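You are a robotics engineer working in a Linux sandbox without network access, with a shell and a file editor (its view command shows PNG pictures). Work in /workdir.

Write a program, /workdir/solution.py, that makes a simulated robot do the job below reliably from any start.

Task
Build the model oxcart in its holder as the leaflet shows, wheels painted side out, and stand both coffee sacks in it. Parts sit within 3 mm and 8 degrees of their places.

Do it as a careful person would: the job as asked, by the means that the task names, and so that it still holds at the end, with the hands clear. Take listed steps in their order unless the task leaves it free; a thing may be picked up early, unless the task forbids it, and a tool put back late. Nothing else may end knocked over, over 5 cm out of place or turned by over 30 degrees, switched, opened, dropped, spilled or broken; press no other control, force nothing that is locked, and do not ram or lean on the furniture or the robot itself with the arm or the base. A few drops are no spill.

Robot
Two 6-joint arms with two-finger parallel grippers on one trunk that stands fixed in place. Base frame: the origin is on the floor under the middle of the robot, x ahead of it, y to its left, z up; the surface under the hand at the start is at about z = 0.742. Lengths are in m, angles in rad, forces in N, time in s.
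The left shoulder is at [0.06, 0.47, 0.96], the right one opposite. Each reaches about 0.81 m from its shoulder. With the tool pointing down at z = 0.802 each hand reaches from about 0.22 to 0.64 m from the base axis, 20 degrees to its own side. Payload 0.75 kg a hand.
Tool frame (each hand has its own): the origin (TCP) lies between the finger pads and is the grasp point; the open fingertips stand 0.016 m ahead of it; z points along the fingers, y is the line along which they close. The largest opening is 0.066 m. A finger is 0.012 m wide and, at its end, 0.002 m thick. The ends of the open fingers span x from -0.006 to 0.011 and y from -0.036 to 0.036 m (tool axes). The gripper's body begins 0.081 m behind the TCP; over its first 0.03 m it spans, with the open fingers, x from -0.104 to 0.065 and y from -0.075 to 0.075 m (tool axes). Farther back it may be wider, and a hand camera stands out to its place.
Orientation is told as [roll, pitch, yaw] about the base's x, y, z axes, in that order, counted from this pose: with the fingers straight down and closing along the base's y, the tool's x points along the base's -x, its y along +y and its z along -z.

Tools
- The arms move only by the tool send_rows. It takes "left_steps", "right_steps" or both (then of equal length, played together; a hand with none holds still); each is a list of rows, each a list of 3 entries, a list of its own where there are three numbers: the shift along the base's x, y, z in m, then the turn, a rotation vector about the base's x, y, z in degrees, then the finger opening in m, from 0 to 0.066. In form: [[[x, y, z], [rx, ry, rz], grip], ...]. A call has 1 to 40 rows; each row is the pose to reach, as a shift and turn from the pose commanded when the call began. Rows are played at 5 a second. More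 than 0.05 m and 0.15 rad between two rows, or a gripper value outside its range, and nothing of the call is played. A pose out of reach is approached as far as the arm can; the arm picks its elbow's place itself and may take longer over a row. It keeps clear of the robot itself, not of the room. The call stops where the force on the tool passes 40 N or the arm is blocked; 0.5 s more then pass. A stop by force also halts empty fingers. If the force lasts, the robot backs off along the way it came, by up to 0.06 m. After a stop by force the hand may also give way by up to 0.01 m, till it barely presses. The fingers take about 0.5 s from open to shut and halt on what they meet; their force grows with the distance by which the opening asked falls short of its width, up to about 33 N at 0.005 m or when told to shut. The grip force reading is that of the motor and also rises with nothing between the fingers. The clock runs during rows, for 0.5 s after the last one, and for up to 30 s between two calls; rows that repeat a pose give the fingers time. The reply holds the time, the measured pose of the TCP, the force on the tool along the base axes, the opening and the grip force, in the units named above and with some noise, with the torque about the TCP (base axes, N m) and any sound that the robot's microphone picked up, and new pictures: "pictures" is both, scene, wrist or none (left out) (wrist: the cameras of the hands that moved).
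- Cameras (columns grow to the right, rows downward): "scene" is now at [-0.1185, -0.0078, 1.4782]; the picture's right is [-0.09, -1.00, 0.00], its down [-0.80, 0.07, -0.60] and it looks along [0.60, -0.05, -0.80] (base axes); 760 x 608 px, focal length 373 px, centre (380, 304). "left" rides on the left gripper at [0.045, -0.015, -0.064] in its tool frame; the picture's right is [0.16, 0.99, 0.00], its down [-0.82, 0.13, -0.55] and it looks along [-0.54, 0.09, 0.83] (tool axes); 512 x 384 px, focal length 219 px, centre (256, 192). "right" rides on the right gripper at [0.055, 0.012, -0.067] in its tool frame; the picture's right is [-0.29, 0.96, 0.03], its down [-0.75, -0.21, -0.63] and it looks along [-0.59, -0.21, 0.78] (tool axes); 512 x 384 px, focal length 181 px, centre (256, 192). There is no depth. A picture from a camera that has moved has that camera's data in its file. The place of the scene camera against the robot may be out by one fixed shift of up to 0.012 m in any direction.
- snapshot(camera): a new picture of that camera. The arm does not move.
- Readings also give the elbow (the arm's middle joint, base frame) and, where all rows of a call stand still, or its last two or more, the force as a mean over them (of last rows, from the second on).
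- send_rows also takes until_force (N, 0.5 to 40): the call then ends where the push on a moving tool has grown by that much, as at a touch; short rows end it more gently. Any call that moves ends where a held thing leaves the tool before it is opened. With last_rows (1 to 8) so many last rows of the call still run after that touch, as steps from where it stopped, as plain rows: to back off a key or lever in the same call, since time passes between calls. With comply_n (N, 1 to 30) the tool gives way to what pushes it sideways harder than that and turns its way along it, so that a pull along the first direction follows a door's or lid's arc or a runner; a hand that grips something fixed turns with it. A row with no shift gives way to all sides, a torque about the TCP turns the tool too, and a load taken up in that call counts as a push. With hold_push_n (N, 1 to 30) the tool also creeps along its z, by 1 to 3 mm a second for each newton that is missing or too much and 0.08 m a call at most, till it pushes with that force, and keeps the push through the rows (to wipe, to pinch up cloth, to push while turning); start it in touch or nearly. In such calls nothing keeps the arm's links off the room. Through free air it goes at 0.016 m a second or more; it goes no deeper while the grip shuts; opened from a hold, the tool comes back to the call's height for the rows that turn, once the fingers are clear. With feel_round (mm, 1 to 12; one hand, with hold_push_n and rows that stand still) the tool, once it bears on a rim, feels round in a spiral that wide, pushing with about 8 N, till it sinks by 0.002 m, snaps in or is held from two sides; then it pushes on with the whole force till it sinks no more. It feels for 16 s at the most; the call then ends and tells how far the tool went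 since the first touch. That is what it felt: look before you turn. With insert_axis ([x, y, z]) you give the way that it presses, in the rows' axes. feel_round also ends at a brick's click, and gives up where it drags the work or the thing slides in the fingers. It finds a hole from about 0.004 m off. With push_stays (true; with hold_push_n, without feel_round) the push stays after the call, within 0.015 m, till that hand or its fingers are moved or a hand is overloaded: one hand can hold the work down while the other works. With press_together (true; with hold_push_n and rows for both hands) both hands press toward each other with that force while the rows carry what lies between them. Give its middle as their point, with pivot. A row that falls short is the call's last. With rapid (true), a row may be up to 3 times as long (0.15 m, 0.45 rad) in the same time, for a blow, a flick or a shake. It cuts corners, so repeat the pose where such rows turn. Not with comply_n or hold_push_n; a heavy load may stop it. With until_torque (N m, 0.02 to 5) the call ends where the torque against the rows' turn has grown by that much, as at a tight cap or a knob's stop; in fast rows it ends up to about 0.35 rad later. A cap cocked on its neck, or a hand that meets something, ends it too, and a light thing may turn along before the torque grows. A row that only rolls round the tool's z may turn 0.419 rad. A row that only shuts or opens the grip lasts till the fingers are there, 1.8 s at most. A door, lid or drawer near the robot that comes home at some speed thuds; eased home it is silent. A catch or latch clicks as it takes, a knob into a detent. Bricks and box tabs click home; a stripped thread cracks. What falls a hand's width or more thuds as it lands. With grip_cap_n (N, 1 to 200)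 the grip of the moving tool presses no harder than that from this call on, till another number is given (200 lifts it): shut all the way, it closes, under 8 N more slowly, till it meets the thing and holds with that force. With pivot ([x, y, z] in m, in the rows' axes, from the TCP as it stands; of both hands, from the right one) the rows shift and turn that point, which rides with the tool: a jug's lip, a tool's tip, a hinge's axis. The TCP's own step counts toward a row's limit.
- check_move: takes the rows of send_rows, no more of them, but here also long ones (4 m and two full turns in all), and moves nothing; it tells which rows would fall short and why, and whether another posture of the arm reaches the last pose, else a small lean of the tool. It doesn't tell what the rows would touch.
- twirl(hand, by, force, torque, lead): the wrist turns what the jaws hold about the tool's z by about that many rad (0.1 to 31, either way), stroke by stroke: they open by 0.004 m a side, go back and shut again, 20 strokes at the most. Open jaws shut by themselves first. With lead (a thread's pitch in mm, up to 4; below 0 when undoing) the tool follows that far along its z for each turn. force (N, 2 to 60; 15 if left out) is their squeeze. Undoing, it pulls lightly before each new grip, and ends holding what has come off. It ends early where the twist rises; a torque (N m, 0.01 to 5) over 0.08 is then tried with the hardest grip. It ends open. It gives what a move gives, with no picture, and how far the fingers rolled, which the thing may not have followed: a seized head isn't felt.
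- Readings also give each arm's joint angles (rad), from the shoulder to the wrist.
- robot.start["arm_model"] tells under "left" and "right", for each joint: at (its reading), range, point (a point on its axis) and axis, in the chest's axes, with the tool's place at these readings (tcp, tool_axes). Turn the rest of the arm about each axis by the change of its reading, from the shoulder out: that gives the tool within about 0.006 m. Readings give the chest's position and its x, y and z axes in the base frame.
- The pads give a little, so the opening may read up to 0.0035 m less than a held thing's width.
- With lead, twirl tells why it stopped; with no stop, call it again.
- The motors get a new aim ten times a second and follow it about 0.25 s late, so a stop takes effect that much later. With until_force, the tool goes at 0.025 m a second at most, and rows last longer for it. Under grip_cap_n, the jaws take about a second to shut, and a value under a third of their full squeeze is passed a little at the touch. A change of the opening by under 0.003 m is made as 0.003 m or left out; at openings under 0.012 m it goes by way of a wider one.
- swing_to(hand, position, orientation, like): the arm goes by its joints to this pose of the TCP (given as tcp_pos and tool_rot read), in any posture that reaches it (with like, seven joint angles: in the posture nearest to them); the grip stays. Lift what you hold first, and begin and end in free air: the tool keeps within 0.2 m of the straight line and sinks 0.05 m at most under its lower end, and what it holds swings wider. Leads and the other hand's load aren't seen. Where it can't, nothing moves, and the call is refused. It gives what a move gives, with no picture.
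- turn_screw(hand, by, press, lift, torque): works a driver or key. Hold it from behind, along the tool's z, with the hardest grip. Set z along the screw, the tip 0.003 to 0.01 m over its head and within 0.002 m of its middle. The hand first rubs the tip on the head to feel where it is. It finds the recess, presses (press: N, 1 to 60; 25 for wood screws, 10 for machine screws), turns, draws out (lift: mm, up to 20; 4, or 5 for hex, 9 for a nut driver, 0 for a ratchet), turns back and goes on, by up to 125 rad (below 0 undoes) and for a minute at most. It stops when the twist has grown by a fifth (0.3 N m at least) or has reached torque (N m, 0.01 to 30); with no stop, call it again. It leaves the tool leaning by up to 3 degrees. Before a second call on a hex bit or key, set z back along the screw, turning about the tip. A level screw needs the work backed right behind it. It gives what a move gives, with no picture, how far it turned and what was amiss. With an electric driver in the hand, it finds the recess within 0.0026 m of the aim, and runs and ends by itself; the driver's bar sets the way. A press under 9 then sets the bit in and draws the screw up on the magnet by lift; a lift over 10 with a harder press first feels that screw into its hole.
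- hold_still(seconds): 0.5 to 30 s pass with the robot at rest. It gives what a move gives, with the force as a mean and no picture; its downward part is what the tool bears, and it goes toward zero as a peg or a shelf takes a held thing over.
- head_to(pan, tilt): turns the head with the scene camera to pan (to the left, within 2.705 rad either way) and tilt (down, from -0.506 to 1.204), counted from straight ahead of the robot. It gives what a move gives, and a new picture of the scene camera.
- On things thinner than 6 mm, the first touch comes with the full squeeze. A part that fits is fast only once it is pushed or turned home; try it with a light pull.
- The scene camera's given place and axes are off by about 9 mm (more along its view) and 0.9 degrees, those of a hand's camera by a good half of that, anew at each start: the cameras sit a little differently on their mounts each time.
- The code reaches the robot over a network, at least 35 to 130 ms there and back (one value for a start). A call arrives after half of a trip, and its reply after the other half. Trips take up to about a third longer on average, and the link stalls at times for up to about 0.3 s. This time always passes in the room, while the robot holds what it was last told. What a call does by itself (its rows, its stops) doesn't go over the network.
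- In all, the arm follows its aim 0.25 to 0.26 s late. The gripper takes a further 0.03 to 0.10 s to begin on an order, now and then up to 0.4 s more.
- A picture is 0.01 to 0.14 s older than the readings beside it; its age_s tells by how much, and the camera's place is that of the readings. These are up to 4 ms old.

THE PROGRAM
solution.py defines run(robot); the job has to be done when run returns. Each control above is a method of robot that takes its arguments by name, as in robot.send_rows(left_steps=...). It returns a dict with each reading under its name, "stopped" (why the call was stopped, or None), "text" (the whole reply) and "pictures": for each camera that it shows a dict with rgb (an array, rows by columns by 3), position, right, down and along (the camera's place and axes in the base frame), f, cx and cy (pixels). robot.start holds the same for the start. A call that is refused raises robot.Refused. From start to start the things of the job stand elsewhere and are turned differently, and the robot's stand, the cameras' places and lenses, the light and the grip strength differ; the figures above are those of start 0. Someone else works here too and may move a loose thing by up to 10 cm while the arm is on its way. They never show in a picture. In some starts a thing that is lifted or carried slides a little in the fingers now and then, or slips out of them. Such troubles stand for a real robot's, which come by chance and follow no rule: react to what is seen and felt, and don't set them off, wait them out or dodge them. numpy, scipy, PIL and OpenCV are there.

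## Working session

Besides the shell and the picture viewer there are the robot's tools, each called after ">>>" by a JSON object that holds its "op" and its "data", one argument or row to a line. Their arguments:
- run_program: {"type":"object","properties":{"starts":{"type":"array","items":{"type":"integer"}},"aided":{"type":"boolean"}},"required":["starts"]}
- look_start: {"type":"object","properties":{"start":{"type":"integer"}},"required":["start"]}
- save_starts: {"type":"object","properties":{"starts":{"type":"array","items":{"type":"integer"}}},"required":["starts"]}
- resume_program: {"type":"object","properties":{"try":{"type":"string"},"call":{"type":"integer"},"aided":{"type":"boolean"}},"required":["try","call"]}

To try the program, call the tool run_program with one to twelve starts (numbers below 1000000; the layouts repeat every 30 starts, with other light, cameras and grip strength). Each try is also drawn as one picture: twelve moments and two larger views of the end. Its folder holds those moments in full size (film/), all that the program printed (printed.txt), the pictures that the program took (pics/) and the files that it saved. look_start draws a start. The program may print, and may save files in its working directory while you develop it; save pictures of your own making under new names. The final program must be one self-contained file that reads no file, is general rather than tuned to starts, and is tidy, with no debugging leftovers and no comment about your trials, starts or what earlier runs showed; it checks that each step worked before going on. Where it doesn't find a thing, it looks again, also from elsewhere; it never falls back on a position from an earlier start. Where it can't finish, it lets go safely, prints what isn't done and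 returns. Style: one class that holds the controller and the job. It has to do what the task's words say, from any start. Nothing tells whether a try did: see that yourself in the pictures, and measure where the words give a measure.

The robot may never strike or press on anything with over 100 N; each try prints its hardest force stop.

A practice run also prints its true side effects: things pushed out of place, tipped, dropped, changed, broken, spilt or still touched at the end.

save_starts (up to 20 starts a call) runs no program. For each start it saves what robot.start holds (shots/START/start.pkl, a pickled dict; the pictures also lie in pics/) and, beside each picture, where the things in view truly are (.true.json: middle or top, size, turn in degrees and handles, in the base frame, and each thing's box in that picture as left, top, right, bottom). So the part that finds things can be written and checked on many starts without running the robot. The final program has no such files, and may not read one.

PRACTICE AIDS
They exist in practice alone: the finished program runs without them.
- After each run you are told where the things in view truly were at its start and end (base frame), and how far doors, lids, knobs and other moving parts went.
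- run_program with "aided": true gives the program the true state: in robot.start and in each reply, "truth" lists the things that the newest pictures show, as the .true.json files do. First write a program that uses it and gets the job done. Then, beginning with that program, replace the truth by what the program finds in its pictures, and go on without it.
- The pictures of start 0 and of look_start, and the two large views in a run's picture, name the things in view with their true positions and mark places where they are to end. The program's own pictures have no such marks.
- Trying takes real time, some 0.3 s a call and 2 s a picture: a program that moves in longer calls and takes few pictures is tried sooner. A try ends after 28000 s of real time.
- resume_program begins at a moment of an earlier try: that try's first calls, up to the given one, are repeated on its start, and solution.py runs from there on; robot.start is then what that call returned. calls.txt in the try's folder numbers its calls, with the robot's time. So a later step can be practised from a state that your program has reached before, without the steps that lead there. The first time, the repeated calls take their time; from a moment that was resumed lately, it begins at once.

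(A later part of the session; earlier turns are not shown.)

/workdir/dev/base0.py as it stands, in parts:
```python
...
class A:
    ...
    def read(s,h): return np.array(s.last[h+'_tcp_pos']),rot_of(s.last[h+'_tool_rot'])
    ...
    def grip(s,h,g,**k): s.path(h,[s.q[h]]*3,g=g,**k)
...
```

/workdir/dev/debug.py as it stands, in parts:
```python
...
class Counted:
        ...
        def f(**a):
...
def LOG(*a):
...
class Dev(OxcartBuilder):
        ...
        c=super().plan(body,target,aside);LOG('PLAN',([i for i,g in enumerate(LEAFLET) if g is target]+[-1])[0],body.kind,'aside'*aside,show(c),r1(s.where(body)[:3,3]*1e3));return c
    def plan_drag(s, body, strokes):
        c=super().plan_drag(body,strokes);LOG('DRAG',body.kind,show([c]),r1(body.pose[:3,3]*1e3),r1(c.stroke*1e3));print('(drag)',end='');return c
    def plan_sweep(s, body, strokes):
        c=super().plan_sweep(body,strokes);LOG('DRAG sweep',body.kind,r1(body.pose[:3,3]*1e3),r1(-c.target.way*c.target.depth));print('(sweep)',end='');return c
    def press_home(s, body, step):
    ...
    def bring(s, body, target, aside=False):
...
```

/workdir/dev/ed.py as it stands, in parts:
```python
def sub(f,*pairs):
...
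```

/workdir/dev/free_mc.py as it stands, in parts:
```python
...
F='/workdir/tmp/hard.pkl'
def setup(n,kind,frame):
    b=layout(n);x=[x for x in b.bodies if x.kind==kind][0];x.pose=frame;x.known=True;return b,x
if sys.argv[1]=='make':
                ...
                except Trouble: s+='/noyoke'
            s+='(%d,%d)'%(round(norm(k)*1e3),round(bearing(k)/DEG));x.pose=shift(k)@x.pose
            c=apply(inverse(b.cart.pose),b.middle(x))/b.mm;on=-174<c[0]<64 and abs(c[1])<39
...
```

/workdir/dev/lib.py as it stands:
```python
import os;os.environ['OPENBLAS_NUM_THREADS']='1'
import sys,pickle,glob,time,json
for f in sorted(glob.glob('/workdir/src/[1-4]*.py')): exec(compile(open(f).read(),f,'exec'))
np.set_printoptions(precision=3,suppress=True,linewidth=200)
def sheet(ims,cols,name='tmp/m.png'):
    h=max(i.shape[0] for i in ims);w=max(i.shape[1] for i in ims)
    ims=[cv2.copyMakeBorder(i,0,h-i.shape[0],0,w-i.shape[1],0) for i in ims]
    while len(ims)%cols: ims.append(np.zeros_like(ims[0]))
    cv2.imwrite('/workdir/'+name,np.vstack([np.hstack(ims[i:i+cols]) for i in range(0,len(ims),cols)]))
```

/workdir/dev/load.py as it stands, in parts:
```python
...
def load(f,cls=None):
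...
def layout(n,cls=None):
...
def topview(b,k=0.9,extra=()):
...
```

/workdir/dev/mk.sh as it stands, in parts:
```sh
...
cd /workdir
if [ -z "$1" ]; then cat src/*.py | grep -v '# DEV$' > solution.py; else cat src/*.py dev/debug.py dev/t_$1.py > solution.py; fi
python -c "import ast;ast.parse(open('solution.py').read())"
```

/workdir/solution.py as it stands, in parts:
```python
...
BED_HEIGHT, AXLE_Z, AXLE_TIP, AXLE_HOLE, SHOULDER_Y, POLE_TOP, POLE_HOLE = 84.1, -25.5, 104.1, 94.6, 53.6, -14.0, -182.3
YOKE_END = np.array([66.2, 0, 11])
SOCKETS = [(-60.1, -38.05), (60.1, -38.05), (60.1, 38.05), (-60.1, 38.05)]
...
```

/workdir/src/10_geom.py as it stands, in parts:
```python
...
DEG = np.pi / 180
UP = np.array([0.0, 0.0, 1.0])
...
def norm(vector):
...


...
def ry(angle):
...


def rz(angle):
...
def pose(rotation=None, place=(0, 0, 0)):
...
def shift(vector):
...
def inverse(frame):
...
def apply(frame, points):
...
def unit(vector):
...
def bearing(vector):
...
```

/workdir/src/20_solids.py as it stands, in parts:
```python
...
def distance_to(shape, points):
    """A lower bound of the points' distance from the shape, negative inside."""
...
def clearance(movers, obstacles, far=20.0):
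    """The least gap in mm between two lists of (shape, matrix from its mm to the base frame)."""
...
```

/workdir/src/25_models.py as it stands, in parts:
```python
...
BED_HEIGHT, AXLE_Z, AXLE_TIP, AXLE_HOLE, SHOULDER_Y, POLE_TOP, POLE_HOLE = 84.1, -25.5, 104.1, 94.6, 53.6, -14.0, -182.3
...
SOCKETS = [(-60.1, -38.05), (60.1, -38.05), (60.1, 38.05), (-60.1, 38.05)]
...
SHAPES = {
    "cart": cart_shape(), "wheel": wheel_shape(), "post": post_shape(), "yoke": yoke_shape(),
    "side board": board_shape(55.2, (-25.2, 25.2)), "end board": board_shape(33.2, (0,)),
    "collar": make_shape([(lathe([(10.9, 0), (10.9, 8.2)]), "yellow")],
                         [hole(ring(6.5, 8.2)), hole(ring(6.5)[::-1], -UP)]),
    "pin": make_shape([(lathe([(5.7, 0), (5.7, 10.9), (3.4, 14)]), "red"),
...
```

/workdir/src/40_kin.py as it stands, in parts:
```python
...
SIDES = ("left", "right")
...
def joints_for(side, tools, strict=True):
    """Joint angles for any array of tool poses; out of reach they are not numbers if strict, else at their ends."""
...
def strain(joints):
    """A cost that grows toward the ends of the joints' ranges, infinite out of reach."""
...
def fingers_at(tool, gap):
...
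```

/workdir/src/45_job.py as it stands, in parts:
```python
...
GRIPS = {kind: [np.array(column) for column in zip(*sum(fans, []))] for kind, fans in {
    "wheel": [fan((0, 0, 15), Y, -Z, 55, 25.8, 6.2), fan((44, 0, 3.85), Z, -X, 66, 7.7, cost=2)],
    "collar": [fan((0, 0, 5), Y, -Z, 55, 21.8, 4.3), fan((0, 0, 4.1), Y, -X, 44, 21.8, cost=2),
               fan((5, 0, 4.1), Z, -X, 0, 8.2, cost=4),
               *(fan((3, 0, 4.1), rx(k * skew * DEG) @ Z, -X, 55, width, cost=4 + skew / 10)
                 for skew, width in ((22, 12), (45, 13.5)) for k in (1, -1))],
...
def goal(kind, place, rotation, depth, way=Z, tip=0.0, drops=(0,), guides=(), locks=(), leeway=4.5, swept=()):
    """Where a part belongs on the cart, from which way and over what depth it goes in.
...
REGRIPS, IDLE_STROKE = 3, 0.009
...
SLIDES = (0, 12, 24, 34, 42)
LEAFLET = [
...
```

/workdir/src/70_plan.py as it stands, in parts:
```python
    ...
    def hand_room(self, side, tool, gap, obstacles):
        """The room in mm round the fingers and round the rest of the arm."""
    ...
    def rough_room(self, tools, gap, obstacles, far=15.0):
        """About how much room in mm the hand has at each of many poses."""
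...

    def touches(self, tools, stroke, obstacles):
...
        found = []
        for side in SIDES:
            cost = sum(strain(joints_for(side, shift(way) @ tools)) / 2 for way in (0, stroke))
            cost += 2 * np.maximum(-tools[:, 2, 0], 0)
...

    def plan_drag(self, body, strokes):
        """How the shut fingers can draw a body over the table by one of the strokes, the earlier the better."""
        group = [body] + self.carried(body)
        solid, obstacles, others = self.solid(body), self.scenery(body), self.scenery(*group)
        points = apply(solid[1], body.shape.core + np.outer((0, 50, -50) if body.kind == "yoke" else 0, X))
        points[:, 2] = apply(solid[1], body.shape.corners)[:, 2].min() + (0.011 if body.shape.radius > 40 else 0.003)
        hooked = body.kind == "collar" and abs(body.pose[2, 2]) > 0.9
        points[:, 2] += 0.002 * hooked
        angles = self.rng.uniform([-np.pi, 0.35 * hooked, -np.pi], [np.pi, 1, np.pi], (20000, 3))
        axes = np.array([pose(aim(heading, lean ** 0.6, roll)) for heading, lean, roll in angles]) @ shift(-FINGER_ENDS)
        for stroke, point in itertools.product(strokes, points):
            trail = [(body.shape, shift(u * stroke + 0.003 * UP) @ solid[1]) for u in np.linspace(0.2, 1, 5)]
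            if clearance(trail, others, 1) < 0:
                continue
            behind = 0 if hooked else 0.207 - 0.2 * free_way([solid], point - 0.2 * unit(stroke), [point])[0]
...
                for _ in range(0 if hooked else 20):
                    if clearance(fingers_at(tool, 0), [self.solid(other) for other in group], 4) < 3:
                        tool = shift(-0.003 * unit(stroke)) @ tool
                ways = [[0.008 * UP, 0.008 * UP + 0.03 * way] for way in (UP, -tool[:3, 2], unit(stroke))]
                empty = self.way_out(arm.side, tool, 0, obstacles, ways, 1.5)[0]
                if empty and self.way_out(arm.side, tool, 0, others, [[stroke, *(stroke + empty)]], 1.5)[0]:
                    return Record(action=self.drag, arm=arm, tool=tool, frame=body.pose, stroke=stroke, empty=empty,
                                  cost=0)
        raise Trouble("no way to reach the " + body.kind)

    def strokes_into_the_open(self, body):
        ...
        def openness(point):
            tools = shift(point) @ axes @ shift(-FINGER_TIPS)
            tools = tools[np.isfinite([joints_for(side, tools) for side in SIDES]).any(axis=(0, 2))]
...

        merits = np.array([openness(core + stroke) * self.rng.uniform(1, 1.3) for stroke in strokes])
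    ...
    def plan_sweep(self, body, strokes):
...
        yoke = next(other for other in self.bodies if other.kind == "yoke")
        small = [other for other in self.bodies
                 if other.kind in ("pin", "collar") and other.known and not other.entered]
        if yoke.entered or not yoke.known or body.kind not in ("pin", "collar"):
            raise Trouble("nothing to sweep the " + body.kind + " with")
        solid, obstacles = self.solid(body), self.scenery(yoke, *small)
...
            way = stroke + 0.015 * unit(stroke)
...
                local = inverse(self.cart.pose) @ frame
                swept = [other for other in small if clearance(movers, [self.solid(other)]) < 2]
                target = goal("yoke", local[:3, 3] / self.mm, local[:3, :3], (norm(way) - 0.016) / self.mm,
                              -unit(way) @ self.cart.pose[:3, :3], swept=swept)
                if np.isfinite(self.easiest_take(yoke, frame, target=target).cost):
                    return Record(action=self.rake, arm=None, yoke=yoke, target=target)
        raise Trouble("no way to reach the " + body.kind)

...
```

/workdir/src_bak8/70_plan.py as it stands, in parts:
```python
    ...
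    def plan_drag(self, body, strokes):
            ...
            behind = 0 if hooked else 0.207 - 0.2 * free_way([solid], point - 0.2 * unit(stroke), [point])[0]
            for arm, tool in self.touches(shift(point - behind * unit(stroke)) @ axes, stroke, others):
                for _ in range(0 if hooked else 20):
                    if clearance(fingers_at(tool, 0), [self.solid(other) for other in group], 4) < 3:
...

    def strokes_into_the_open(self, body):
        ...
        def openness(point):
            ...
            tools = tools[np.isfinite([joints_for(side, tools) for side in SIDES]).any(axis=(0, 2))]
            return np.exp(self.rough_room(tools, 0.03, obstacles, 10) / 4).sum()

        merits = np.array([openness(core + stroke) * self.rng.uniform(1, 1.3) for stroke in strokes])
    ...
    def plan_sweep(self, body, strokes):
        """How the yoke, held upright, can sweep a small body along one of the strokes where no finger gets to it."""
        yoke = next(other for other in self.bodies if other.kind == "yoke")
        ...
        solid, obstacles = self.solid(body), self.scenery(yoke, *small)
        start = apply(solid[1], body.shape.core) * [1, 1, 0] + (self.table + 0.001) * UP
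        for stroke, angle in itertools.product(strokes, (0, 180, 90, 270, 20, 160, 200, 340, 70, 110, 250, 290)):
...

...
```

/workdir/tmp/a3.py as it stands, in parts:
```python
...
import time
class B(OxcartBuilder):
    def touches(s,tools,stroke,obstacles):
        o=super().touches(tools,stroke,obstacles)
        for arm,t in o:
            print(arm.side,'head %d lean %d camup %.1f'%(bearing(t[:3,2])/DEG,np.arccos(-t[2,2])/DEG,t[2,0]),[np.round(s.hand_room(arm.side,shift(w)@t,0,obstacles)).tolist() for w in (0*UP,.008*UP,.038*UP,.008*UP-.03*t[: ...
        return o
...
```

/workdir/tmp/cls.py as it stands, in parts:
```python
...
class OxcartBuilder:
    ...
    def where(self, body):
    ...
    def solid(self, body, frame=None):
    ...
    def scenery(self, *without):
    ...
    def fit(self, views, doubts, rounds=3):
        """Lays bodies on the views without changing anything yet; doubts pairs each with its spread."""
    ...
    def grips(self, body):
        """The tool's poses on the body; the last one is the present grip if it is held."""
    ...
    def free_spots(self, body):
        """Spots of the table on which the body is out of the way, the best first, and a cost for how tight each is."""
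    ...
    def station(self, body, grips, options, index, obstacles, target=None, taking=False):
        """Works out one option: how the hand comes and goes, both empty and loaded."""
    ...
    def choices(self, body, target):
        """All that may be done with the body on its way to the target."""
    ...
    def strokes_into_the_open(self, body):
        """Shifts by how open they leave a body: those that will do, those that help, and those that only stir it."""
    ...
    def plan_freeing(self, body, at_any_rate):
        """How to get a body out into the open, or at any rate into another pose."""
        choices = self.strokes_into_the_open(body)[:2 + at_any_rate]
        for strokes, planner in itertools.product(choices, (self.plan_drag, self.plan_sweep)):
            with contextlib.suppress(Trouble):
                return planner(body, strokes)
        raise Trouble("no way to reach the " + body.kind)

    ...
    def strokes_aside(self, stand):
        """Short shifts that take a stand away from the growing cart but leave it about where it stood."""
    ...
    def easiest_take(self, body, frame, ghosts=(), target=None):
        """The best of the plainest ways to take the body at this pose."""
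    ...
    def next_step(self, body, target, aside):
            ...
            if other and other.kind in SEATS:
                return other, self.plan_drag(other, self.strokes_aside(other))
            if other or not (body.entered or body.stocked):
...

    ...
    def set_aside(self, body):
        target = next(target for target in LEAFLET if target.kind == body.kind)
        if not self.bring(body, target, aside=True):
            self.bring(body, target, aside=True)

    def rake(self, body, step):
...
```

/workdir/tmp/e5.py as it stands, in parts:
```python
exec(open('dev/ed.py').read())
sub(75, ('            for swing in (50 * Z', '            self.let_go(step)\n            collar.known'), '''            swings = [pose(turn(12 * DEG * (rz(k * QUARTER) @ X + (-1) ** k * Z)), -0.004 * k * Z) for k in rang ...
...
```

```bash
cd /workdir && diff -rq src src_bak8; python - <<'E'
exec(open('dev/ed.py').read())
sub(25,"YOKE_END = np.array([66.2, 0, 11])","YOKE_END = np.array([55.0, 0, 11])")
sub(70,("    def touches(self, tools, stroke, obstacles):","    def plan_drag(self"),'''    def touches(self, tools, stroke, obstacles):
        """Yields the arms and tool poses from which the shut hand can make a stroke, those with most room first."""
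        found = []
        for side in SIDES:
            cost = sum(strain(joints_for(side, shift(way) @ tools)) / 2 for way in (0, stroke))
            cost += 2 * np.maximum(-tools[:, 2, 0], 0)
            rooms = np.where(np.isfinite(cost), 15.0, 0)
            for way in (0, stroke):
                index = np.flatnonzero(rooms > 2)
                rooms[index] = np.minimum(rooms[index], self.rough_room(shift(way) @ tools[index], 0, obstacles))
            found += [(cost[k] - rooms[k], side, k) for k in np.flatnonzero(rooms > 2)]
        for _, side, k in sorted(found)[:250]:
            if all(min(self.hand_room(side, shift(way) @ tools[k], 0, obstacles)) > 2 for way in (0, stroke)):
                yield self.arms[side], tools[k]

''')
sub(70,"""            for arm, tool in self.touches(shift(point - behind * unit(stroke)) @ axes, stroke, others):
""","""            tools = shift(point - behind * unit(stroke)) @ axes
            for arm, tool in itertools.islice(self.touches(tools, stroke, others), 20):
""")
sub(70,"""            return np.exp(self.rough_room(tools, 0.03, obstacles, 10) / 4).sum()
""","""            return sum(np.exp((clearance(fingers_at(tool, 0.03), obstacles, room) if room > -4 else room) / 4)
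                       for tool, room in zip(tools, self.rough_room(tools, 0.03, obstacles, 10)))
""")
sub(70,("        start = apply(solid[1], body.shape.core) * [1, 1, 0] + (self.table + 0.001) * UP","                local = inverse(self.cart.pose) @ frame"),'''        start, shares = apply(solid[1], body.shape.core), np.linspace(0, 1, 12)
        start[2] = max(self.table, apply(solid[1], body.shape.corners)[:, 2].min()) + 0.001
        for stroke, (pitch, angle) in itertools.product(strokes, BLADES):
            way = stroke + 0.015 * unit(stroke)
            frame = pose(rz(bearing(way) + angle * DEG) @ ry(pitch * DEG), start + stroke - 0.018 * unit(way))
            frame = frame @ shift(-YOKE_END * self.mm)
            frame[2, 3] = start[2] - (yoke.shape.corners @ frame[2, :3]).min() * self.mm
            stops = [0.025 * UP - way, 0.025 * UP, *(0.003 * UP - 1.1 * u * way for u in shares)]
            movers = [self.solid(yoke, shift(stop) @ frame) for stop in stops]
            movers += [(body.shape, shift((0.3 + 0.7 * u) * stroke + 0.004 * UP) @ solid[1]) for u in shares]
            if all(clearance([mover], obstacles, 4) > 3 for mover in movers):
''')
sub(70,"How the yoke, held upright, can sweep","How the yoke's end can sweep")
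sub(45,"SLIDES = (0, 12","""# How the yoke may be held to sweep with: its pitch, and its turn from the stroke, in degrees.
BLADES = [*((90, angle) for angle in (0, 180, 90, 270)), *itertools.product((60, 40, 20), (90, 270, 75, 285)),
          *((90, side + skew) for side in (0, 180, 90, 270) for skew in (-20, 20)),
          *itertools.product((60, 40, 20), (110, 250))]
SLIDES = (0, 12""")
E
cat dev/ed.py; sed -n '/def touches/,/def plan_freeing/p' src/70_plan.py
```

```text
def sub(f,*pairs):
    import glob
    f=glob.glob('/workdir/src/%s_*.py'%f)[0] if isinstance(f,int) else f
    s=open(f).read()
    for a,b in zip(pairs[::2],pairs[1::2]):
        if isinstance(a,tuple):
            i=s.index(a[0]);j=s.index(a[1],i+1) if a[1] else len(s);s=s[:i]+b+s[j:]
        else:
            assert a in s,(f,a)
            s=s.replace(a,b)
    open(f,'w').write(s)
    def touches(self, tools, stroke, obstacles):
        """Yields the arms and tool poses from which the shut hand can make a stroke, those with most room first."""
        found = []
        for side in SIDES:
            cost = sum(strain(joints_for(side, shift(way) @ tools)) / 2 for way in (0, stroke))
            cost += 2 * np.maximum(-tools[:, 2, 0], 0)
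            rooms = np.where(np.isfinite(cost), 15.0, 0)
            for way in (0, stroke):
                index = np.flatnonzero(rooms > 2)
                rooms[index] = np.minimum(rooms[index], self.rough_room(shift(way) @ tools[index], 0, obstacles))
            found += [(cost[k] - rooms[k], side, k) for k in np.flatnonzero(rooms > 2)]
        for _, side, k in sorted(found)[:250]:
            if all(min(self.hand_room(side, shift(way) @ tools[k], 0, obstacles)) > 2 for way in (0, stroke)):
                yield self.arms[side], tools[k]

    def plan_drag(self, body, strokes):
        """How the shut fingers can draw a body over the table by one of the strokes, the earlier the better."""
        group = [body] + self.carried(body)
        solid, obstacles, others = self.solid(body), self.scenery(body), self.scenery(*group)
        points = apply(solid[1], body.shape.core + np.outer((0, 50, -50) if body.kind == "yoke" else 0, X))
        points[:, 2] = apply(solid[1], body.shape.corners)[:, 2].min() + (0.011 if body.shape.radius > 40 else 0.003)
        hooked = body.kind == "collar" and abs(body.pose[2, 2]) > 0.9
        points[:, 2] += 0.002 * hooked
        angles = self.rng.uniform([-np.pi, 0.35 * hooked, -np.pi], [np.pi, 1, np.pi], (20000, 3))
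        axes = np.array([pose(aim(heading, lean ** 0.6, roll)) for heading, lean, roll in angles]) @ shift(-FINGER_ENDS)
        for stroke, point in itertools.product(strokes, points):
            trail = [(body.shape, shift(u * stroke + 0.003 * UP) @ solid[1]) for u in np.linspace(0.2, 1, 5)]
            if clearance(trail, others, 1) < 0:
                continue
            behind = 0 if hooked else 0.207 - 0.2 * free_way([solid], point - 0.2 * unit(stroke), [point])[0]
            tools = shift(point - behind * unit(stroke)) @ axes
            for arm, tool in itertools.islice(self.touches(tools, stroke, others), 20):
                for _ in range(0 if hooked else 20):
                    if clearance(fingers_at(tool, 0), [self.solid(other) for other in group], 4) < 3:
                        tool = shift(-0.003 * unit(stroke)) @ tool
                ways = [[0.008 * UP, 0.008 * UP + 0.03 * way] for way in (UP, -tool[:3, 2], unit(stroke))]
                empty = self.way_out(arm.side, tool, 0, obstacles, ways, 1.5)[0]
                if empty and self.way_out(arm.side, tool, 0, others, [[stroke, *(stroke + empty)]], 1.5)[0]:
                    return Record(action=self.drag, arm=arm, tool=tool, frame=body.pose, stroke=stroke, empty=empty,
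                                  cost=0)
        raise Trouble("no way to reach the " + body.kind)

    def strokes_into_the_open(self, body):
        """Shifts by how open they leave a body: those that will do, those that help, and those that only stir it."""
        strokes = np.array([rz(angle * DEG) @ [length, 0, 0]
                            for length in (0.11, 0.07, 0.045, 0.025) for angle in range(0, 360, 20)])
        core, obstacles = apply(self.solid(body)[1], body.shape.core), self.scenery(body)
        axes = [pose(aim(heading * DEG, lean * DEG)) for heading in range(0, 360, 15) for lean in (5, 20, 30, 40, 50)]

        def openness(point):
            tools = shift(point) @ axes @ shift(-FINGER_TIPS)
            tools = tools[np.isfinite([joints_for(side, tools) for side in SIDES]).any(axis=(0, 2))]
            return sum(np.exp((clearance(fingers_at(tool, 0.03), obstacles, room) if room > -4 else room) / 4)
                       for tool, room in zip(tools, self.rough_room(tools, 0.03, obstacles, 10)))

        merits = np.array([openness(core + stroke) * self.rng.uniform(1, 1.3) for stroke in strokes])
        self.tried = merits, openness(core)  # DEV
        strokes, merits = strokes[np.argsort(-merits)], -np.sort(-merits)
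        return np.split(strokes, np.searchsorted(-merits, -openness(core) * np.array([2, 1.3, 0.3]) - [60, 0, 0]))[:3]

    def plan_sweep(self, body, strokes):
        """How the yoke's end can sweep a small body along one of the strokes where no finger gets to it."""
        yoke = next(other for other in self.bodies if other.kind == "yoke")
        small = [other for other in self.bodies
                 if other.kind in ("pin", "collar") and other.known and not other.entered]
        if yoke.entered or not yoke.known or body.kind not in ("pin", "collar"):
            raise Trouble("nothing to sweep the " + body.kind + " with")
        solid, obstacles = self.solid(body), self.scenery(yoke, *small)
        start, shares = apply(solid[1], body.shape.core), np.linspace(0, 1, 12)
        start[2] = max(self.table, apply(solid[1], body.shape.corners)[:, 2].min()) + 0.001
        for stroke, (pitch, angle) in itertools.product(strokes, BLADES):
            way = stroke + 0.015 * unit(stroke)
            frame = pose(rz(bearing(way) + angle * DEG) @ ry(pitch * DEG), start + stroke - 0.018 * unit(way))
            frame = frame @ shift(-YOKE_END * self.mm)
            frame[2, 3] = start[2] - (yoke.shape.corners @ frame[2, :3]).min() * self.mm
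            stops = [0.025 * UP - way, 0.025 * UP, *(0.003 * UP - 1.1 * u * way for u in shares)]
            movers = [self.solid(yoke, shift(stop) @ frame) for stop in stops]
            movers += [(body.shape, shift((0.3 + 0.7 * u) * stroke + 0.004 * UP) @ solid[1]) for u in shares]
            if all(clearance([mover], obstacles, 4) > 3 for mover in movers):
                local = inverse(self.cart.pose) @ frame
                swept = [other for other in small if clearance(movers, [self.solid(other)]) < 2]
                target = goal("yoke", local[:3, 3] / self.mm, local[:3, :3], (norm(way) - 0.016) / self.mm,
                              -unit(way) @ self.cart.pose[:3, :3], swept=swept)
                if np.isfinite(self.easiest_take(yoke, frame, target=target).cost):
                    return Record(action=self.rake, arm=None, yoke=yoke, target=target)
        raise Trouble("no way to reach the " + body.kind)

    def plan_freeing(self, body, at_any_rate):
```

```bash
cd /workdir && python - <<'E'
exec(open('dev/ed.py').read())
sub(70,("        start, shares = apply(solid[1], body.shape.core), np.linspace(0, 1, 12)","                target = goal(\"yoke\""),'''        start = apply(solid[1], body.shape.core)
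        raised = apply(solid[1], body.shape.corners)[:, 2].min() > self.table + 0.004
        strokes = (stroke for stroke in strokes if self.can_slide(body, stroke, obstacles))
        for stroke, (pitch, angle) in itertools.product(strokes, BLADES):
            way = stroke + 0.015 * unit(stroke)
            frame = pose(rz(bearing(way) + angle * DEG) @ ry(pitch * DEG), start + stroke - 0.018 * unit(way))
            frame = frame @ shift(-YOKE_END * self.mm)
            frame[2, 3] = self.table + ((10 if raised else 1) - (yoke.shape.corners @ frame[2, :3]).min()) * self.mm
            movers = [self.solid(yoke, shift(stop) @ frame)
                      for stop in (0.025 * UP - way, 0.025 * UP, *np.linspace(-1.05 * way, 0, 12))]
            if all(clearance([mover], obstacles, 4) > 3 for mover in movers):
                local = inverse(self.cart.pose) @ frame
                swept = [other for other in small if clearance(movers, [self.solid(other)]) < 8]
''')
sub(70,"""            trail = [(body.shape, shift(u * stroke + 0.003 * UP) @ solid[1]) for u in np.linspace(0.2, 1, 5)]
            if clearance(trail, others, 1) < 0:
""","""            if not self.can_slide(body, stroke, others):
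""","""    def plan_drag(self, body, strokes):
""","""    def can_slide(self, body, stroke, obstacles):
        trail = [self.solid(body, shift(share * stroke + 0.003 * UP) @ body.pose) for share in np.linspace(0.2, 1, 7)]
        return clearance(trail, obstacles, 1) > 0

    def plan_drag(self, body, strokes):
""")
E
export OPENBLAS_NUM_THREADS=1; (timeout 570 python dev/free_mc.py run "[0,70,150,170,190,130,10,30,50,80,90]" > tmp/mc1a.txt 2>&1 & timeout 570 python dev/free_mc.py run "[5,15,25,65,125,165,195,75,155,175]" > tmp/mc1b.txt 2>&1; wait); sort -n tmp/mc1a.txt tmp/mc1b.txt
```

```text
0 0 collar [-96. -17.] 577  d(70,-80) OK 27
5 0 collar [-79. -15.] 590  d(70,-100) OK 27
10 1 pin [154. -29.] 711  s90/2(109,100) OK 5
15 2 pin [ 10. -67.] 649  s40/3(69,-160) OK 64
30 4 collar [132. -35.] 680  d(45,-100) OK 7
50 7 collar [92. 19.] 665  d(70,100) OK 9
70 10 collar [-86.  15.] 533  d(110,80) OK 35
80 11 collar [  18. -104.] 678  d(110,-140) OK 6
130 18 pin [143. -39.] 703  s90/noyoke(109,-140) OK 40
150 22 pin [ -8. -79.] 606  s40/3(69,-160) OK 27
170 25 pin [58.  9.] 584  FAIL 170
190 28 pin [16. 75.] 656  s40/2(109,180) OK 88
```

```bash
cd /workdir && cat > tmp/a5.py <<'E'
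import sys;I=int(sys.argv[1]);sys.argv[1]='x'
exec(open('/workdir/dev/free_mc.py').read())
H=pickle.load(open(F,'rb'));n,kind,f,l=H[I];b,x=setup(n,kind,f);t=time.time()
cv2.imwrite('tmp/m.png',topview(b,1.0,[b.solid(x)]))
S=b.strokes_into_the_open(x);print('here',b.tried[1],time.time()-t)
for s in S[:2]: print([(int(norm(k)*1e3),int(round(bearing(k)/DEG))) for k in s if b.can_slide(x,k,b.scenery(x))],len(s))
import cProfile,pstats
K=[k for k in S[0] if b.can_slide(x,k,b.scenery(x))][:4] or [k for k in S[1] if b.can_slide(x,k,b.scenery(x))][:4]
for p in (b.plan_drag,b.plan_sweep):
    pr=cProfile.Profile();pr.enable()
    try: p(x,K);print('ok')
    except Trouble: pass
    pr.disable();pstats.Stats(pr).sort_stats('cumtime').print_stats(9)
E
OPENBLAS_NUM_THREADS=1 python tmp/a5.py 25 | cut -c1-400 | grep -v '^$'
```

```text
here 41.27370618294476 7.899068117141724
[(109, -100), (69, -80), (69, -100), (69, -120), (110, -120), (69, 120), (69, -140), (109, 120), (45, -120), (110, -140), (44, -140), (70, 140), (25, 180), (110, 140), (44, -100), (25, -160), (25, 160), (45, 140), (70, -160), (25, -140), (44, -160), (110, -160), (70, 160), (25, 140), (44, 120)] 28
[(45, 160), (110, 160), (45, 180), (44, -80), (25, -120), (70, 180), (70, 100), (25, 120), (44, 100), (110, 180), (24, -100)] 16
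         3121916 function calls (3121908 primitive calls) in 100.525 seconds
   Ordered by: cumulative time
   List reduced from 159 to 9 due to restriction <9>
   ncalls  tottime  percall  cumtime  percall filename:lineno(function)
        1    0.080    0.080  100.525  100.525 /workdir/tmp/cls.py:1075(plan_drag)
       14    0.069    0.005   99.144    7.082 /workdir/tmp/cls.py:1056(touches)
       16    9.600    0.600   94.659    5.916 /workdir/tmp/cls.py:1044(rough_room)
     8068   69.023    0.009   72.733    0.009 /workdir/src/20_solids.py:75(distance_to)
    72944    8.914    0.000    8.936    0.000 /workdir/src/10_geom.py:80(apply)
    38773    5.137    0.000    5.137    0.000 {method 'reduce' of 'numpy.ufunc' objects}
    19512    0.025    0.000    4.513    0.000 {method 'all' of 'numpy.ndarray' objects}
     1098    0.012    0.000    4.378    0.004 /workdir/tmp/cls.py:861(hand_room)
         196369 function calls in 0.307 seconds
   Ordered by: cumulative time
   List reduced from 88 to 9 due to restriction <9>
   ncalls  tottime  percall  cumtime  percall filename:lineno(function)
        1    0.010    0.010    0.307    0.307 /workdir/tmp/cls.py:1119(plan_sweep)
      206    0.066    0.000    0.263    0.001 /workdir/src/20_solids.py:81(clearance)
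      322    0.001    0.000    0.253    0.001 /workdir/tmp/cls.py:1137(<genexpr>)
      120    0.000    0.000    0.253    0.002 {built-in method builtins.all}
     4428    0.032    0.000    0.033    0.000 /workdir/src/10_geom.py:80(apply)
      334    0.014    0.000    0.032    0.000 /workdir/src/20_solids.py:75(distance_to)
     3742    0.005    0.000    0.028    0.000 /workdir/src/10_geom.py:21(norm)
```

View /workdir/tmp/m.png

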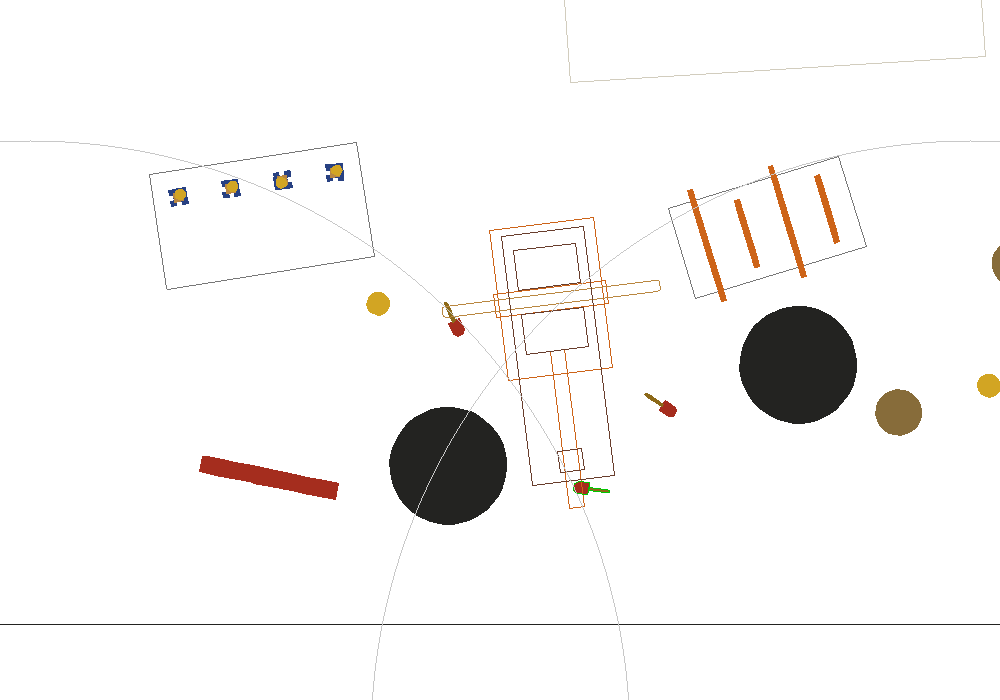

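```bash
cd /workdir && cat > tmp/a6.py <<'E'
exec(open('/workdir/dev/load.py').read())
import timeit
def d2(shape,points):
    reach=shape.planes[:,:3]@np.transpose(points)+shape.planes[:,3:]
    return np.min([part.max(axis=0) for part in np.split(reach,shape.firsts[1:])],axis=0)
def d3(shape,points):
    points=np.vstack([np.transpose(points),np.ones(len(points))])
    return np.min([(planes@points).max(axis=0) for planes in shape.hulls],axis=0)
for k in ('cart','finger','wheel','yoke'):
    s=SHAPES[k];s.hulls=np.split(s.planes,s.firsts[1:])
    for n in (10,200,5000,100000):
        p=np.random.rand(n,3)*100;r=max(1,20000//n//5)
        print(k,len(s.planes),n,[round(timeit.timeit(lambda:f(s,p),number=r)/r*1e6) for f in (distance_to,d2,d3)],np.allclose(distance_to(s,p),d3(s,p)))
E
OPENBLAS_NUM_THREADS=1 python tmp/a6.py; grep -n "firsts\|\.planes" src/*; grep -n -A2 "^def apply" src/10*
```

```text
cart 116 10 [17, 46, 42] True
cart 116 200 [120, 96, 82] True
cart 116 5000 [8972, 2912, 1754] True
cart 116 100000 [1403046, 112194, 74267] True
finger 16 10 [12, 21, 22] True
finger 16 200 [47, 36, 50] True
finger 16 5000 [957, 503, 421] True
finger 16 100000 [28241, 15808, 13650] True
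wheel 76 10 [13, 24, 22] True
wheel 76 200 [59, 58, 44] True
wheel 76 5000 [5198, 1515, 883] True
wheel 76 100000 [91905, 53719, 44529] True
yoke 64 10 [9, 50, 55] True
yoke 64 200 [71, 66, 60] True
yoke 64 5000 [3752, 1432, 993] True
yoke 64 100000 [82792, 41230, 15053] True
src/20_solids.py:58:    firsts = np.cumsum([0] + [len(h[0]) for h in hulls[:-1]])
src/20_solids.py:59:    outside = np.maximum.reduceat(rows[:, :3] @ planes[:, :3].T + planes[:, 3], firsts, axis=1)
src/20_solids.py:67:    return Record(solids=solids, planes=planes, firsts=firsts, middle=middle, corners=corners,
src/20_solids.py:77:    reach = points @ shape.planes[:, :3].T + shape.planes[:, 3]
src/20_solids.py:78:    return np.maximum.reduceat(reach, shape.firsts, axis=1).min(axis=1)
src/20_solids.py:103:    result, planes = np.ones(len(rays)), np.float32(shape.planes.T)
src/20_solids.py:108:        enter = np.maximum.reduceat(np.where(slope < 0, crossing, 0), shape.firsts, axis=1)
src/20_solids.py:109:        leave = np.minimum.reduceat(np.where(slope > 0, crossing, 1), shape.firsts, axis=1)
80:def apply(frame, points):
81-    return np.asarray(points, float) @ frame[:3, :3].T + frame[:3, 3]
82-
```

```bash
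cd /workdir && python - <<'E'
exec(open('dev/ed.py').read())
sub(20,"""    reach = points @ shape.planes[:, :3].T + shape.planes[:, 3]
    return np.maximum.reduceat(reach, shape.firsts, axis=1).min(axis=1)
""","""    points = np.vstack([points.T, np.ones(len(points))])
    return np.min([(planes @ points).max(axis=0) for planes, _ in shape.hulls], axis=0)
""","Record(solids=solids, planes=planes,","Record(solids=solids, hulls=hulls, planes=planes,")
sub(70,("    def touches(self, tools, stroke, obstacles):","    def can_slide"),'''    def touches(self, tools, stroke, obstacles, margin):
        """Yields the arms and tool poses from which the shut hand can make a stroke, those with most room first."""
        found = []
        for side in SIDES:
            cost = sum(strain(joints_for(side, shift(way) @ tools)) / 2 for way in (0, stroke))
            cost += 2 * np.maximum(-tools[:, 2, 0], 0)
            index = np.flatnonzero(np.isfinite(cost))[:1000]
            rooms = np.minimum(*(self.rough_room(shift(way) @ tools[index], 0, obstacles) for way in (0, stroke)))
            found += [(cost[k] - room, side, k) for k, room in zip(index, rooms) if room > margin]
        for _, side, k in sorted(found)[:100]:
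            if all(min(self.hand_room(side, shift(way) @ tools[k], 0, obstacles)) > margin for way in (0, stroke)):
                yield self.arms[side], tools[k]

''',"def plan_drag(self, body, strokes):","def plan_drag(self, body, strokes, margin):",
"itertools.islice(self.touches(tools, stroke, others), 20)","itertools.islice(self.touches(tools, stroke, others, margin), 12)",
"def plan_sweep(self, body, strokes):","def plan_sweep(self, body, strokes, margin):",
"obstacles, 4) > 3 for mover in movers","obstacles, 4) > margin for mover in movers",
"""        for strokes, planner in itertools.product(choices, (self.plan_drag, self.plan_sweep)):
            with contextlib.suppress(Trouble):
                return planner(body, strokes)
""","""        means = (self.plan_drag, 2), (self.plan_sweep, 3), (self.plan_sweep, 0), (self.plan_drag, -0.5)
        for strokes, (planner, margin) in itertools.product(choices, means):
            with contextlib.suppress(Trouble):
                return planner(body, strokes, margin)
""")
sub(80,"self.plan_drag(other, self.strokes_aside(other))","self.plan_drag(other, self.strokes_aside(other), 1)",
"""aside=True):
            self.bring(body, target, aside=True)""","""aside=True):
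            body.setbacks += 1
            self.bring(body, target, aside=True)""")
sub('dev/debug.py',"def plan_drag(s, body, strokes):","def plan_drag(s, body, strokes, m):","plan_drag(body,strokes);LOG('DRAG',","plan_drag(body,strokes,m);LOG('DRAG',m,",
"def plan_sweep(s, body, strokes):","def plan_sweep(s, body, strokes, m):","plan_sweep(body,strokes);LOG('DRAG sweep',","plan_sweep(body,strokes,m);LOG('DRAG sweep',m,round(np.arcsin(min(abs(c.target.rotation[2,0]),1))/DEG),")
sub('dev/free_mc.py',"def setup(n,kind,frame):\n    b=layout(n);","""class B(OxcartBuilder):
    def plan_drag(s,b,k,m): s.m=m;return super().plan_drag(b,k,m)
    def plan_sweep(s,b,k,m): s.m=m;return super().plan_sweep(b,k,m)
def setup(n,kind,frame):
    b=layout(n,B);""","s+='(%d,%d)'","s+='!'*(b.m<1)+'(%d,%d)'")
E
export OPENBLAS_NUM_THREADS=1; (python dev/free_mc.py run "range(0,202,2)" > tmp/mc1a.txt 2>&1 & python dev/free_mc.py run "range(1,202,2)" > tmp/mc1b.txt 2>&1; wait); sort -n tmp/mc1a.txt tmp/mc1b.txt | grep -v "[0-9]  OK"
```

```text
Still running in the background as job /tmp/bash_jobs.1000/f1a15184d6cd (pid 18228).
```

```bash
cd /workdir; ps aux | grep free_mc | head -3; sort -n tmp/mc1a.txt tmp/mc1b.txt | grep -v "[0-9]  OK"
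```

```text
agent    18559  0.0  0.0   4320  2624 ?        S    22:45   0:00 grep free_mc
0 0 collar [-96. -17.] 577  d(70,-80) OK 11
2 0 pin [-74.  16.] 609  s20/2!(24,-120) d!(25,140) s20/2!(24,-140) FAIL 332
3 0 pin [ 93. -59.] 700  s90/2(109,-80) OK 22
4 0 pin [78.  3.] 727  FAIL 11
5 0 collar [-79. -15.] 590  d(70,-100) OK 10
6 1 pin [  4. -53.] 606  FAIL 35
8 1 pin [98. 13.] 635  d(70,120) OK 8
10 1 pin [154. -29.] 711  s90/2(109,100) OK 5
11 1 collar [16. 77.] 543  d(110,40) OK 10
12 1 collar [103. -19.] 663  d(110,100) OK 3
13 1 collar [168. -40.] 720  s90/2(109,120) OK 2
14 2 pin [117. -56.] 712  s90/noyoke(109,-80) OK 50
15 2 pin [ 10. -67.] 649  s40/3(69,-160) OK 22
16 2 collar [162.  20.] 720  d(110,80) OK 2
17 2 pin [ 66. -91.] 680  s90/4(109,-160) OK 9
18 2 collar [122.  -6.] 697  s90/2(109,80) OK 4
19 2 collar [97. -2.] 674  s60/2(109,60) OK 3
21 3 collar [107. -26.] 688  s60/4(109,120) OK 20
22 3 pin [-72. -18.] 535  d!(110,-40) OK 41
23 3 collar [111. -17.] 696  s90/2(109,120) OK 3
24 3 pin [137.  -5.] 733  s90/2(109,120) OK 14
25 3 pin [-182.   -5.] 456  FAIL 110
26 3 collar [ 76. -13.] 666  s60/4!(69,-80) OK 18
27 3 pin [149. -66.] 707  d(45,-60) s90/noyoke(69,-100) OK 28
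28 4 pin [90. 13.] 662  s90/2(109,100) OK 7
29 4 collar [62. 32.] 658  d(110,80) OK 6
30 4 collar [132. -35.] 680  d(45,-100) OK 5
31 4 pin [102.  19.] 678  s90/2(109,100) OK 9
32 4 pin [ 10. -68.] 562  s40/4!(69,-160) OK 9
34 5 collar [166. -52.] 722  s90/4(109,-120) OK 11
37 5 pin [ -9. -60.] 592  s20/2(109,180) OK 28
38 5 pin [-8. 75.] 519  d(25,60) OK 15
40 5 pin [146. -25.] 683  s90/2(109,80) OK 5
41 5 collar [ 21. -68.] 619  s40/2(109,180) OK 25
46 6 collar [80. 25.] 686  s60/4(109,-80) OK 4
47 6 pin [120. -40.] 688  s90/3(109,-100) OK 8
48 6 collar [132. -11.] 714  d(110,-100) OK 2
49 7 collar [-68.  -6.] 570  d!(110,-140) OK 24
50 7 collar [92. 19.] 665  d(110,60) OK 4
51 7 pin [77. -3.] 673  s60/2!(44,100) s40/2!(109,100) OK 41
53 7 pin [ 75. -74.] 717  s90/3(109,-140) OK 5
57 8 collar [ 77. -14.] 588  d(70,-80) OK 7
58 8 collar [ 63. -22.] 573  s40/noyoke!(109,-100) OK 20
62 9 collar [111. -80.] 705  d(110,-80) OK 4
63 9 pin [-31. -38.] 602  d!(25,-20) d(25,-20) s40/noyoke!(109,-160) OK 122
64 9 collar [111. -39.] 722  s90/noyoke(109,-100) OK 22
65 9 pin [ 15. -64.] 626  s40/noyoke(109,-160) OK 44
66 9 collar [-119.  -50.] 513  d(110,-160) OK 12
67 10 pin [147. -33.] 720  s90/4(109,-120) OK 7
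69 10 collar [ 26. -67.] 617  d(70,-60) OK 13
70 10 collar [-86.  15.] 533  d(110,80) OK 11
71 10 pin [126.  17.] 685  s90/2(109,120) OK 6
72 10 pin [135. -21.] 710  s90/noyoke(109,-100) OK 27
73 11 collar [ 29. -55.] 712  s60/3!(24,180) d!(70,-120) OK 40
74 11 pin [127.  84.] 729  s90/2(109,100) OK 11
75 11 collar [107.  58.] 721  d(25,140) s90/2(109,160) OK 14
76 11 pin [130.  79.] 734  s90/noyoke(109,80) OK 20
77 11 collar [49. 75.] 667  s40/noyoke(109,180) OK 30
79 11 collar [ -1. -72.] 679  d(110,-140) OK 5
80 11 collar [  18. -104.] 678  d(110,-160) OK 4
81 12 pin [-148.  -45.] 516  d(70,180) OK 39
82 12 pin [-74.  15.] 521  d!(25,-140) d!(25,140) OK 192
83 12 collar [ 28. -93.] 658  s60/2(109,-160) OK 13
87 13 collar [ 92. -13.] 719  s90/2!(109,100) OK 13
88 13 collar [143.  66.] 720  d(70,160) OK 2
89 13 collar [ 18. -78.] 669  s40/3(109,-160) OK 37
90 13 pin [-87.  -4.] 567  d!(25,140) OK 110
91 14 pin [ 94. -56.] 717  s90/3(69,-80) OK 14
92 14 collar [ 19. -78.] 636  s40/3(109,180) OK 10
93 14 pin [ 73. -66.] 690  s90/4(69,180) s40/noyoke!(109,-160) OK 73
95 14 collar [ 88. -26.] 729  s90/noyoke(109,-100) OK 48
96 14 pin [ -2. -29.] 657  FAIL 51
97 14 pin [ 22. -92.] 635  s60/3(109,180) OK 19
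98 14 collar [-38.  64.] 579  d(70,140) OK 8
99 14 collar [36. 55.] 645  s60/4(24,180) FAIL 70
103 15 collar [101. -56.] 693  d(25,-40) s90/3(109,-80) OK 38
105 15 collar [-90.   7.] 563  d(110,120) OK 10
106 15 pin [ 89. -45.] 692  s90/2(109,80) OK 48
108 15 pin [-21. -37.] 608  FAIL 73
109 15 collar [155. -74.] 725  s90/3(109,-80) OK 5
110 15 pin [107. -39.] 711  s90/2(109,100) OK 4
111 15 collar [-27. -67.] 592  d(110,-120) OK 8
112 16 collar [87. 44.] 618  s20/4(109,140) OK 6
113 16 collar [78.  8.] 588  s20/4(69,-100) OK 33
116 16 pin [117.  57.] 640  s90/4(109,-100) OK 5
119 17 collar [-67.   3.] 626  d(110,160) d(110,160) OK 34
121 17 collar [-84.  13.] 621  d(110,160) OK 15
123 17 pin [-70.  -1.] 630  FAIL 95
124 17 pin [122.  82.] 723  s90/2(109,180) OK 9
125 17 pin [133.  87.] 720  s90/2(44,-160) s90/2(69,180) s40/noyoke(69,160) OK 62
128 18 collar [150. -70.] 696  d(110,-160) OK 3
130 18 pin [143. -39.] 703  s90/noyoke(109,-140) OK 41
```

```bash
cd /workdir && cat > tmp/a7.py <<'E'
import sys;II=list(map(int,sys.argv[1:]));sys.argv[1]='x'
exec(open('/workdir/dev/free_mc.py').read())
H=pickle.load(open(F,'rb'))
for I in II:
    n,kind,f,l=H[I];b,x=setup(n,kind,f);t=time.time()
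    st=b.plan_freeing(x,False);y=st.yoke;c=b.choices(y,st.target);near=b.scenery(y)
    ok=[(j,b.station(y,c.grips,c.fit,j,near,st.target).cost) for j in range(len(c.fit.cost))];ok=[(j,v) for j,v in ok if np.isfinite(v)]
    print(I,n,'take',b.easiest_take(y,y.pose).cost,'spots',len(b.free_spots(y)[0]),len(c.fit.cost),len(ok))
    for j,v in ok[:6]:
        g=c.fit.grip[j];print('  ',c.fit.side[j],GRIPS['yoke'][0][g],'z',c.grips.tools[g][:3,2],'y',c.grips.tools[g][:3,1],'x',c.grips.tools[g][:3,0],round(c.fit.cost[j],1),round(v,1),'takes',(c.take.grip==g).sum())
E
OPENBLAS_NUM_THREADS=1 timeout 560 python tmp/a7.py 14 64 72 76 77 95 130; sort -n tmp/mc1a.txt tmp/mc1b.txt | grep -v "[0-9]  OK" | awk '$1>130'
```

```text
14 2 take 0.45 spots 17 160 2
   1 [-30.   0.  15.] z [ 0.51 -0.19 -0.84] y [-0.34 -0.94 -0.  ] x [ 0.79 -0.29  0.54] 25.9 0.1 takes 262
   1 [30.  0. 15.] z [-0.51  0.19 -0.84] y [0.34 0.94 0.  ] x [-0.79  0.29  0.54] 25.9 0.1 takes 262
64 9 take 0.45 spots 22 116 6
   1 [-30.   0.  15.] z [ 0.65  0.24 -0.72] y [-0.34  0.94  0.  ] x [-0.68 -0.25 -0.69] 3.5 0.3 takes 271
   1 [-30.   0.  15.] z [ 0.65  0.24 -0.72] y [ 0.34 -0.94 -0.  ] x [0.68 0.25 0.69] 3.5 1.0 takes 267
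   1 [-30.   0.  15.] z [ 0.51  0.19 -0.84] y [ 0.34 -0.94 -0.  ] x [0.79 0.29 0.54] 3.4 0.1 takes 285
   1 [30.  0. 15.] z [-0.51 -0.19 -0.84] y [-0.34  0.94  0.  ] x [-0.79 -0.29  0.54] 3.4 0.1 takes 285
   1 [30.  0. 15.] z [-0.65 -0.24 -0.72] y [-0.34  0.94  0.  ] x [-0.68 -0.25  0.69] 3.5 1.0 takes 267
   1 [30.  0. 15.] z [-0.65 -0.24 -0.72] y [ 0.34 -0.94 -0.  ] x [ 0.68  0.25 -0.69] 3.5 0.3 takes 271
72 10 take 0.4600547044493351 spots 18 182 12
   1 [-30.   0.  15.] z [ 0.65  0.24 -0.72] y [-0.34  0.94  0.  ] x [-0.68 -0.25 -0.69] 3.6 0.2 takes 244
   1 [-30.   0.  15.] z [ 0.65  0.24 -0.72] y [ 0.34 -0.94 -0.  ] x [0.68 0.25 0.69] 3.6 1.0 takes 254
   1 [-30.   0.  15.] z [ 0.51  0.19 -0.84] y [-0.34  0.94  0.  ] x [-0.79 -0.29 -0.54] 3.4 0.0 takes 266
   1 [-30.   0.  15.] z [ 0.51  0.19 -0.84] y [ 0.34 -0.94 -0.  ] x [0.79 0.29 0.54] 3.4 0.0 takes 271
   1 [-30.   0.  15.] z [ 0.35  0.13 -0.93] y [-0.34  0.94  0.  ] x [-0.87 -0.32 -0.37] 3.4 0.0 takes 288
   1 [-30.   0.  15.] z [ 0.35  0.13 -0.93] y [ 0.34 -0.94 -0.  ] x [0.87 0.32 0.37] 3.4 0.0 takes 289
76 11 take 0.45 spots 13 24 0
77 11 take 0.45 spots 13 132 0
95 14 take 0.5220770665284595 spots 10 176 8
   1 [-30.   0.  15.] z [ 0.65  0.24 -0.72] y [-0.34  0.94  0.  ] x [-0.68 -0.25 -0.69] 3.5 0.2 takes 141
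   1 [-30.   0.  15.] z [ 0.65  0.24 -0.72] y [ 0.34 -0.94 -0.  ] x [0.68 0.25 0.69] 3.5 0.9 takes 144
   1 [-30.   0.  15.] z [ 0.51  0.19 -0.84] y [ 0.34 -0.94 -0.  ] x [0.79 0.29 0.54] 3.4 0.1 takes 151
   1 [-30.   0.  15.] z [ 0.35  0.13 -0.93] y [ 0.34 -0.94 -0.  ] x [0.87 0.32 0.37] 3.4 0.0 takes 170
   1 [30.  0. 15.] z [-0.35 -0.13 -0.93] y [-0.34  0.94  0.  ] x [-0.87 -0.32  0.37] 3.4 0.0 takes 170
   1 [30.  0. 15.] z [-0.51 -0.19 -0.84] y [-0.34  0.94  0.  ] x [-0.79 -0.29  0.54] 3.4 0.1 takes 151
130 18 take 0.45 spots 19 82 2
   1 [-35.    0.   15.2] z [0.37 0.93 0.  ] y [-0. -0. -1.] x [ 0.93 -0.37  0.  ] 6.1 1.3 takes 0
   1 [35.   0.  15.2] z [-0.37 -0.93  0.  ] y [-0. -0. -1.] x [-0.93  0.37  0.  ] 6.1 1.3 takes 0
131 19 pin [-0. 26.] 650  FAIL 55
133 19 collar [141.  58.] 729  d(110,100) OK 3
136 20 pin [76.  3.] 640  s60/2!(24,100) s40/2!(44,100) OK 151
139 20 collar [109.  -3.] 671  d(110,120) OK 5
140 21 pin [100.  -6.] 687  s90/3(109,-100) OK 9
144 21 pin [117.  47.] 721  s90/3(109,160) OK 11
145 21 pin [ 87. -11.] 667  s60/4(109,-100) OK 53
147 22 pin [82. 85.] 678  d(45,60) OK 15
149 22 collar [-40. -51.] 589  d(70,-120) OK 15
151 22 collar [86. 52.] 706  d(110,60) OK 7
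```

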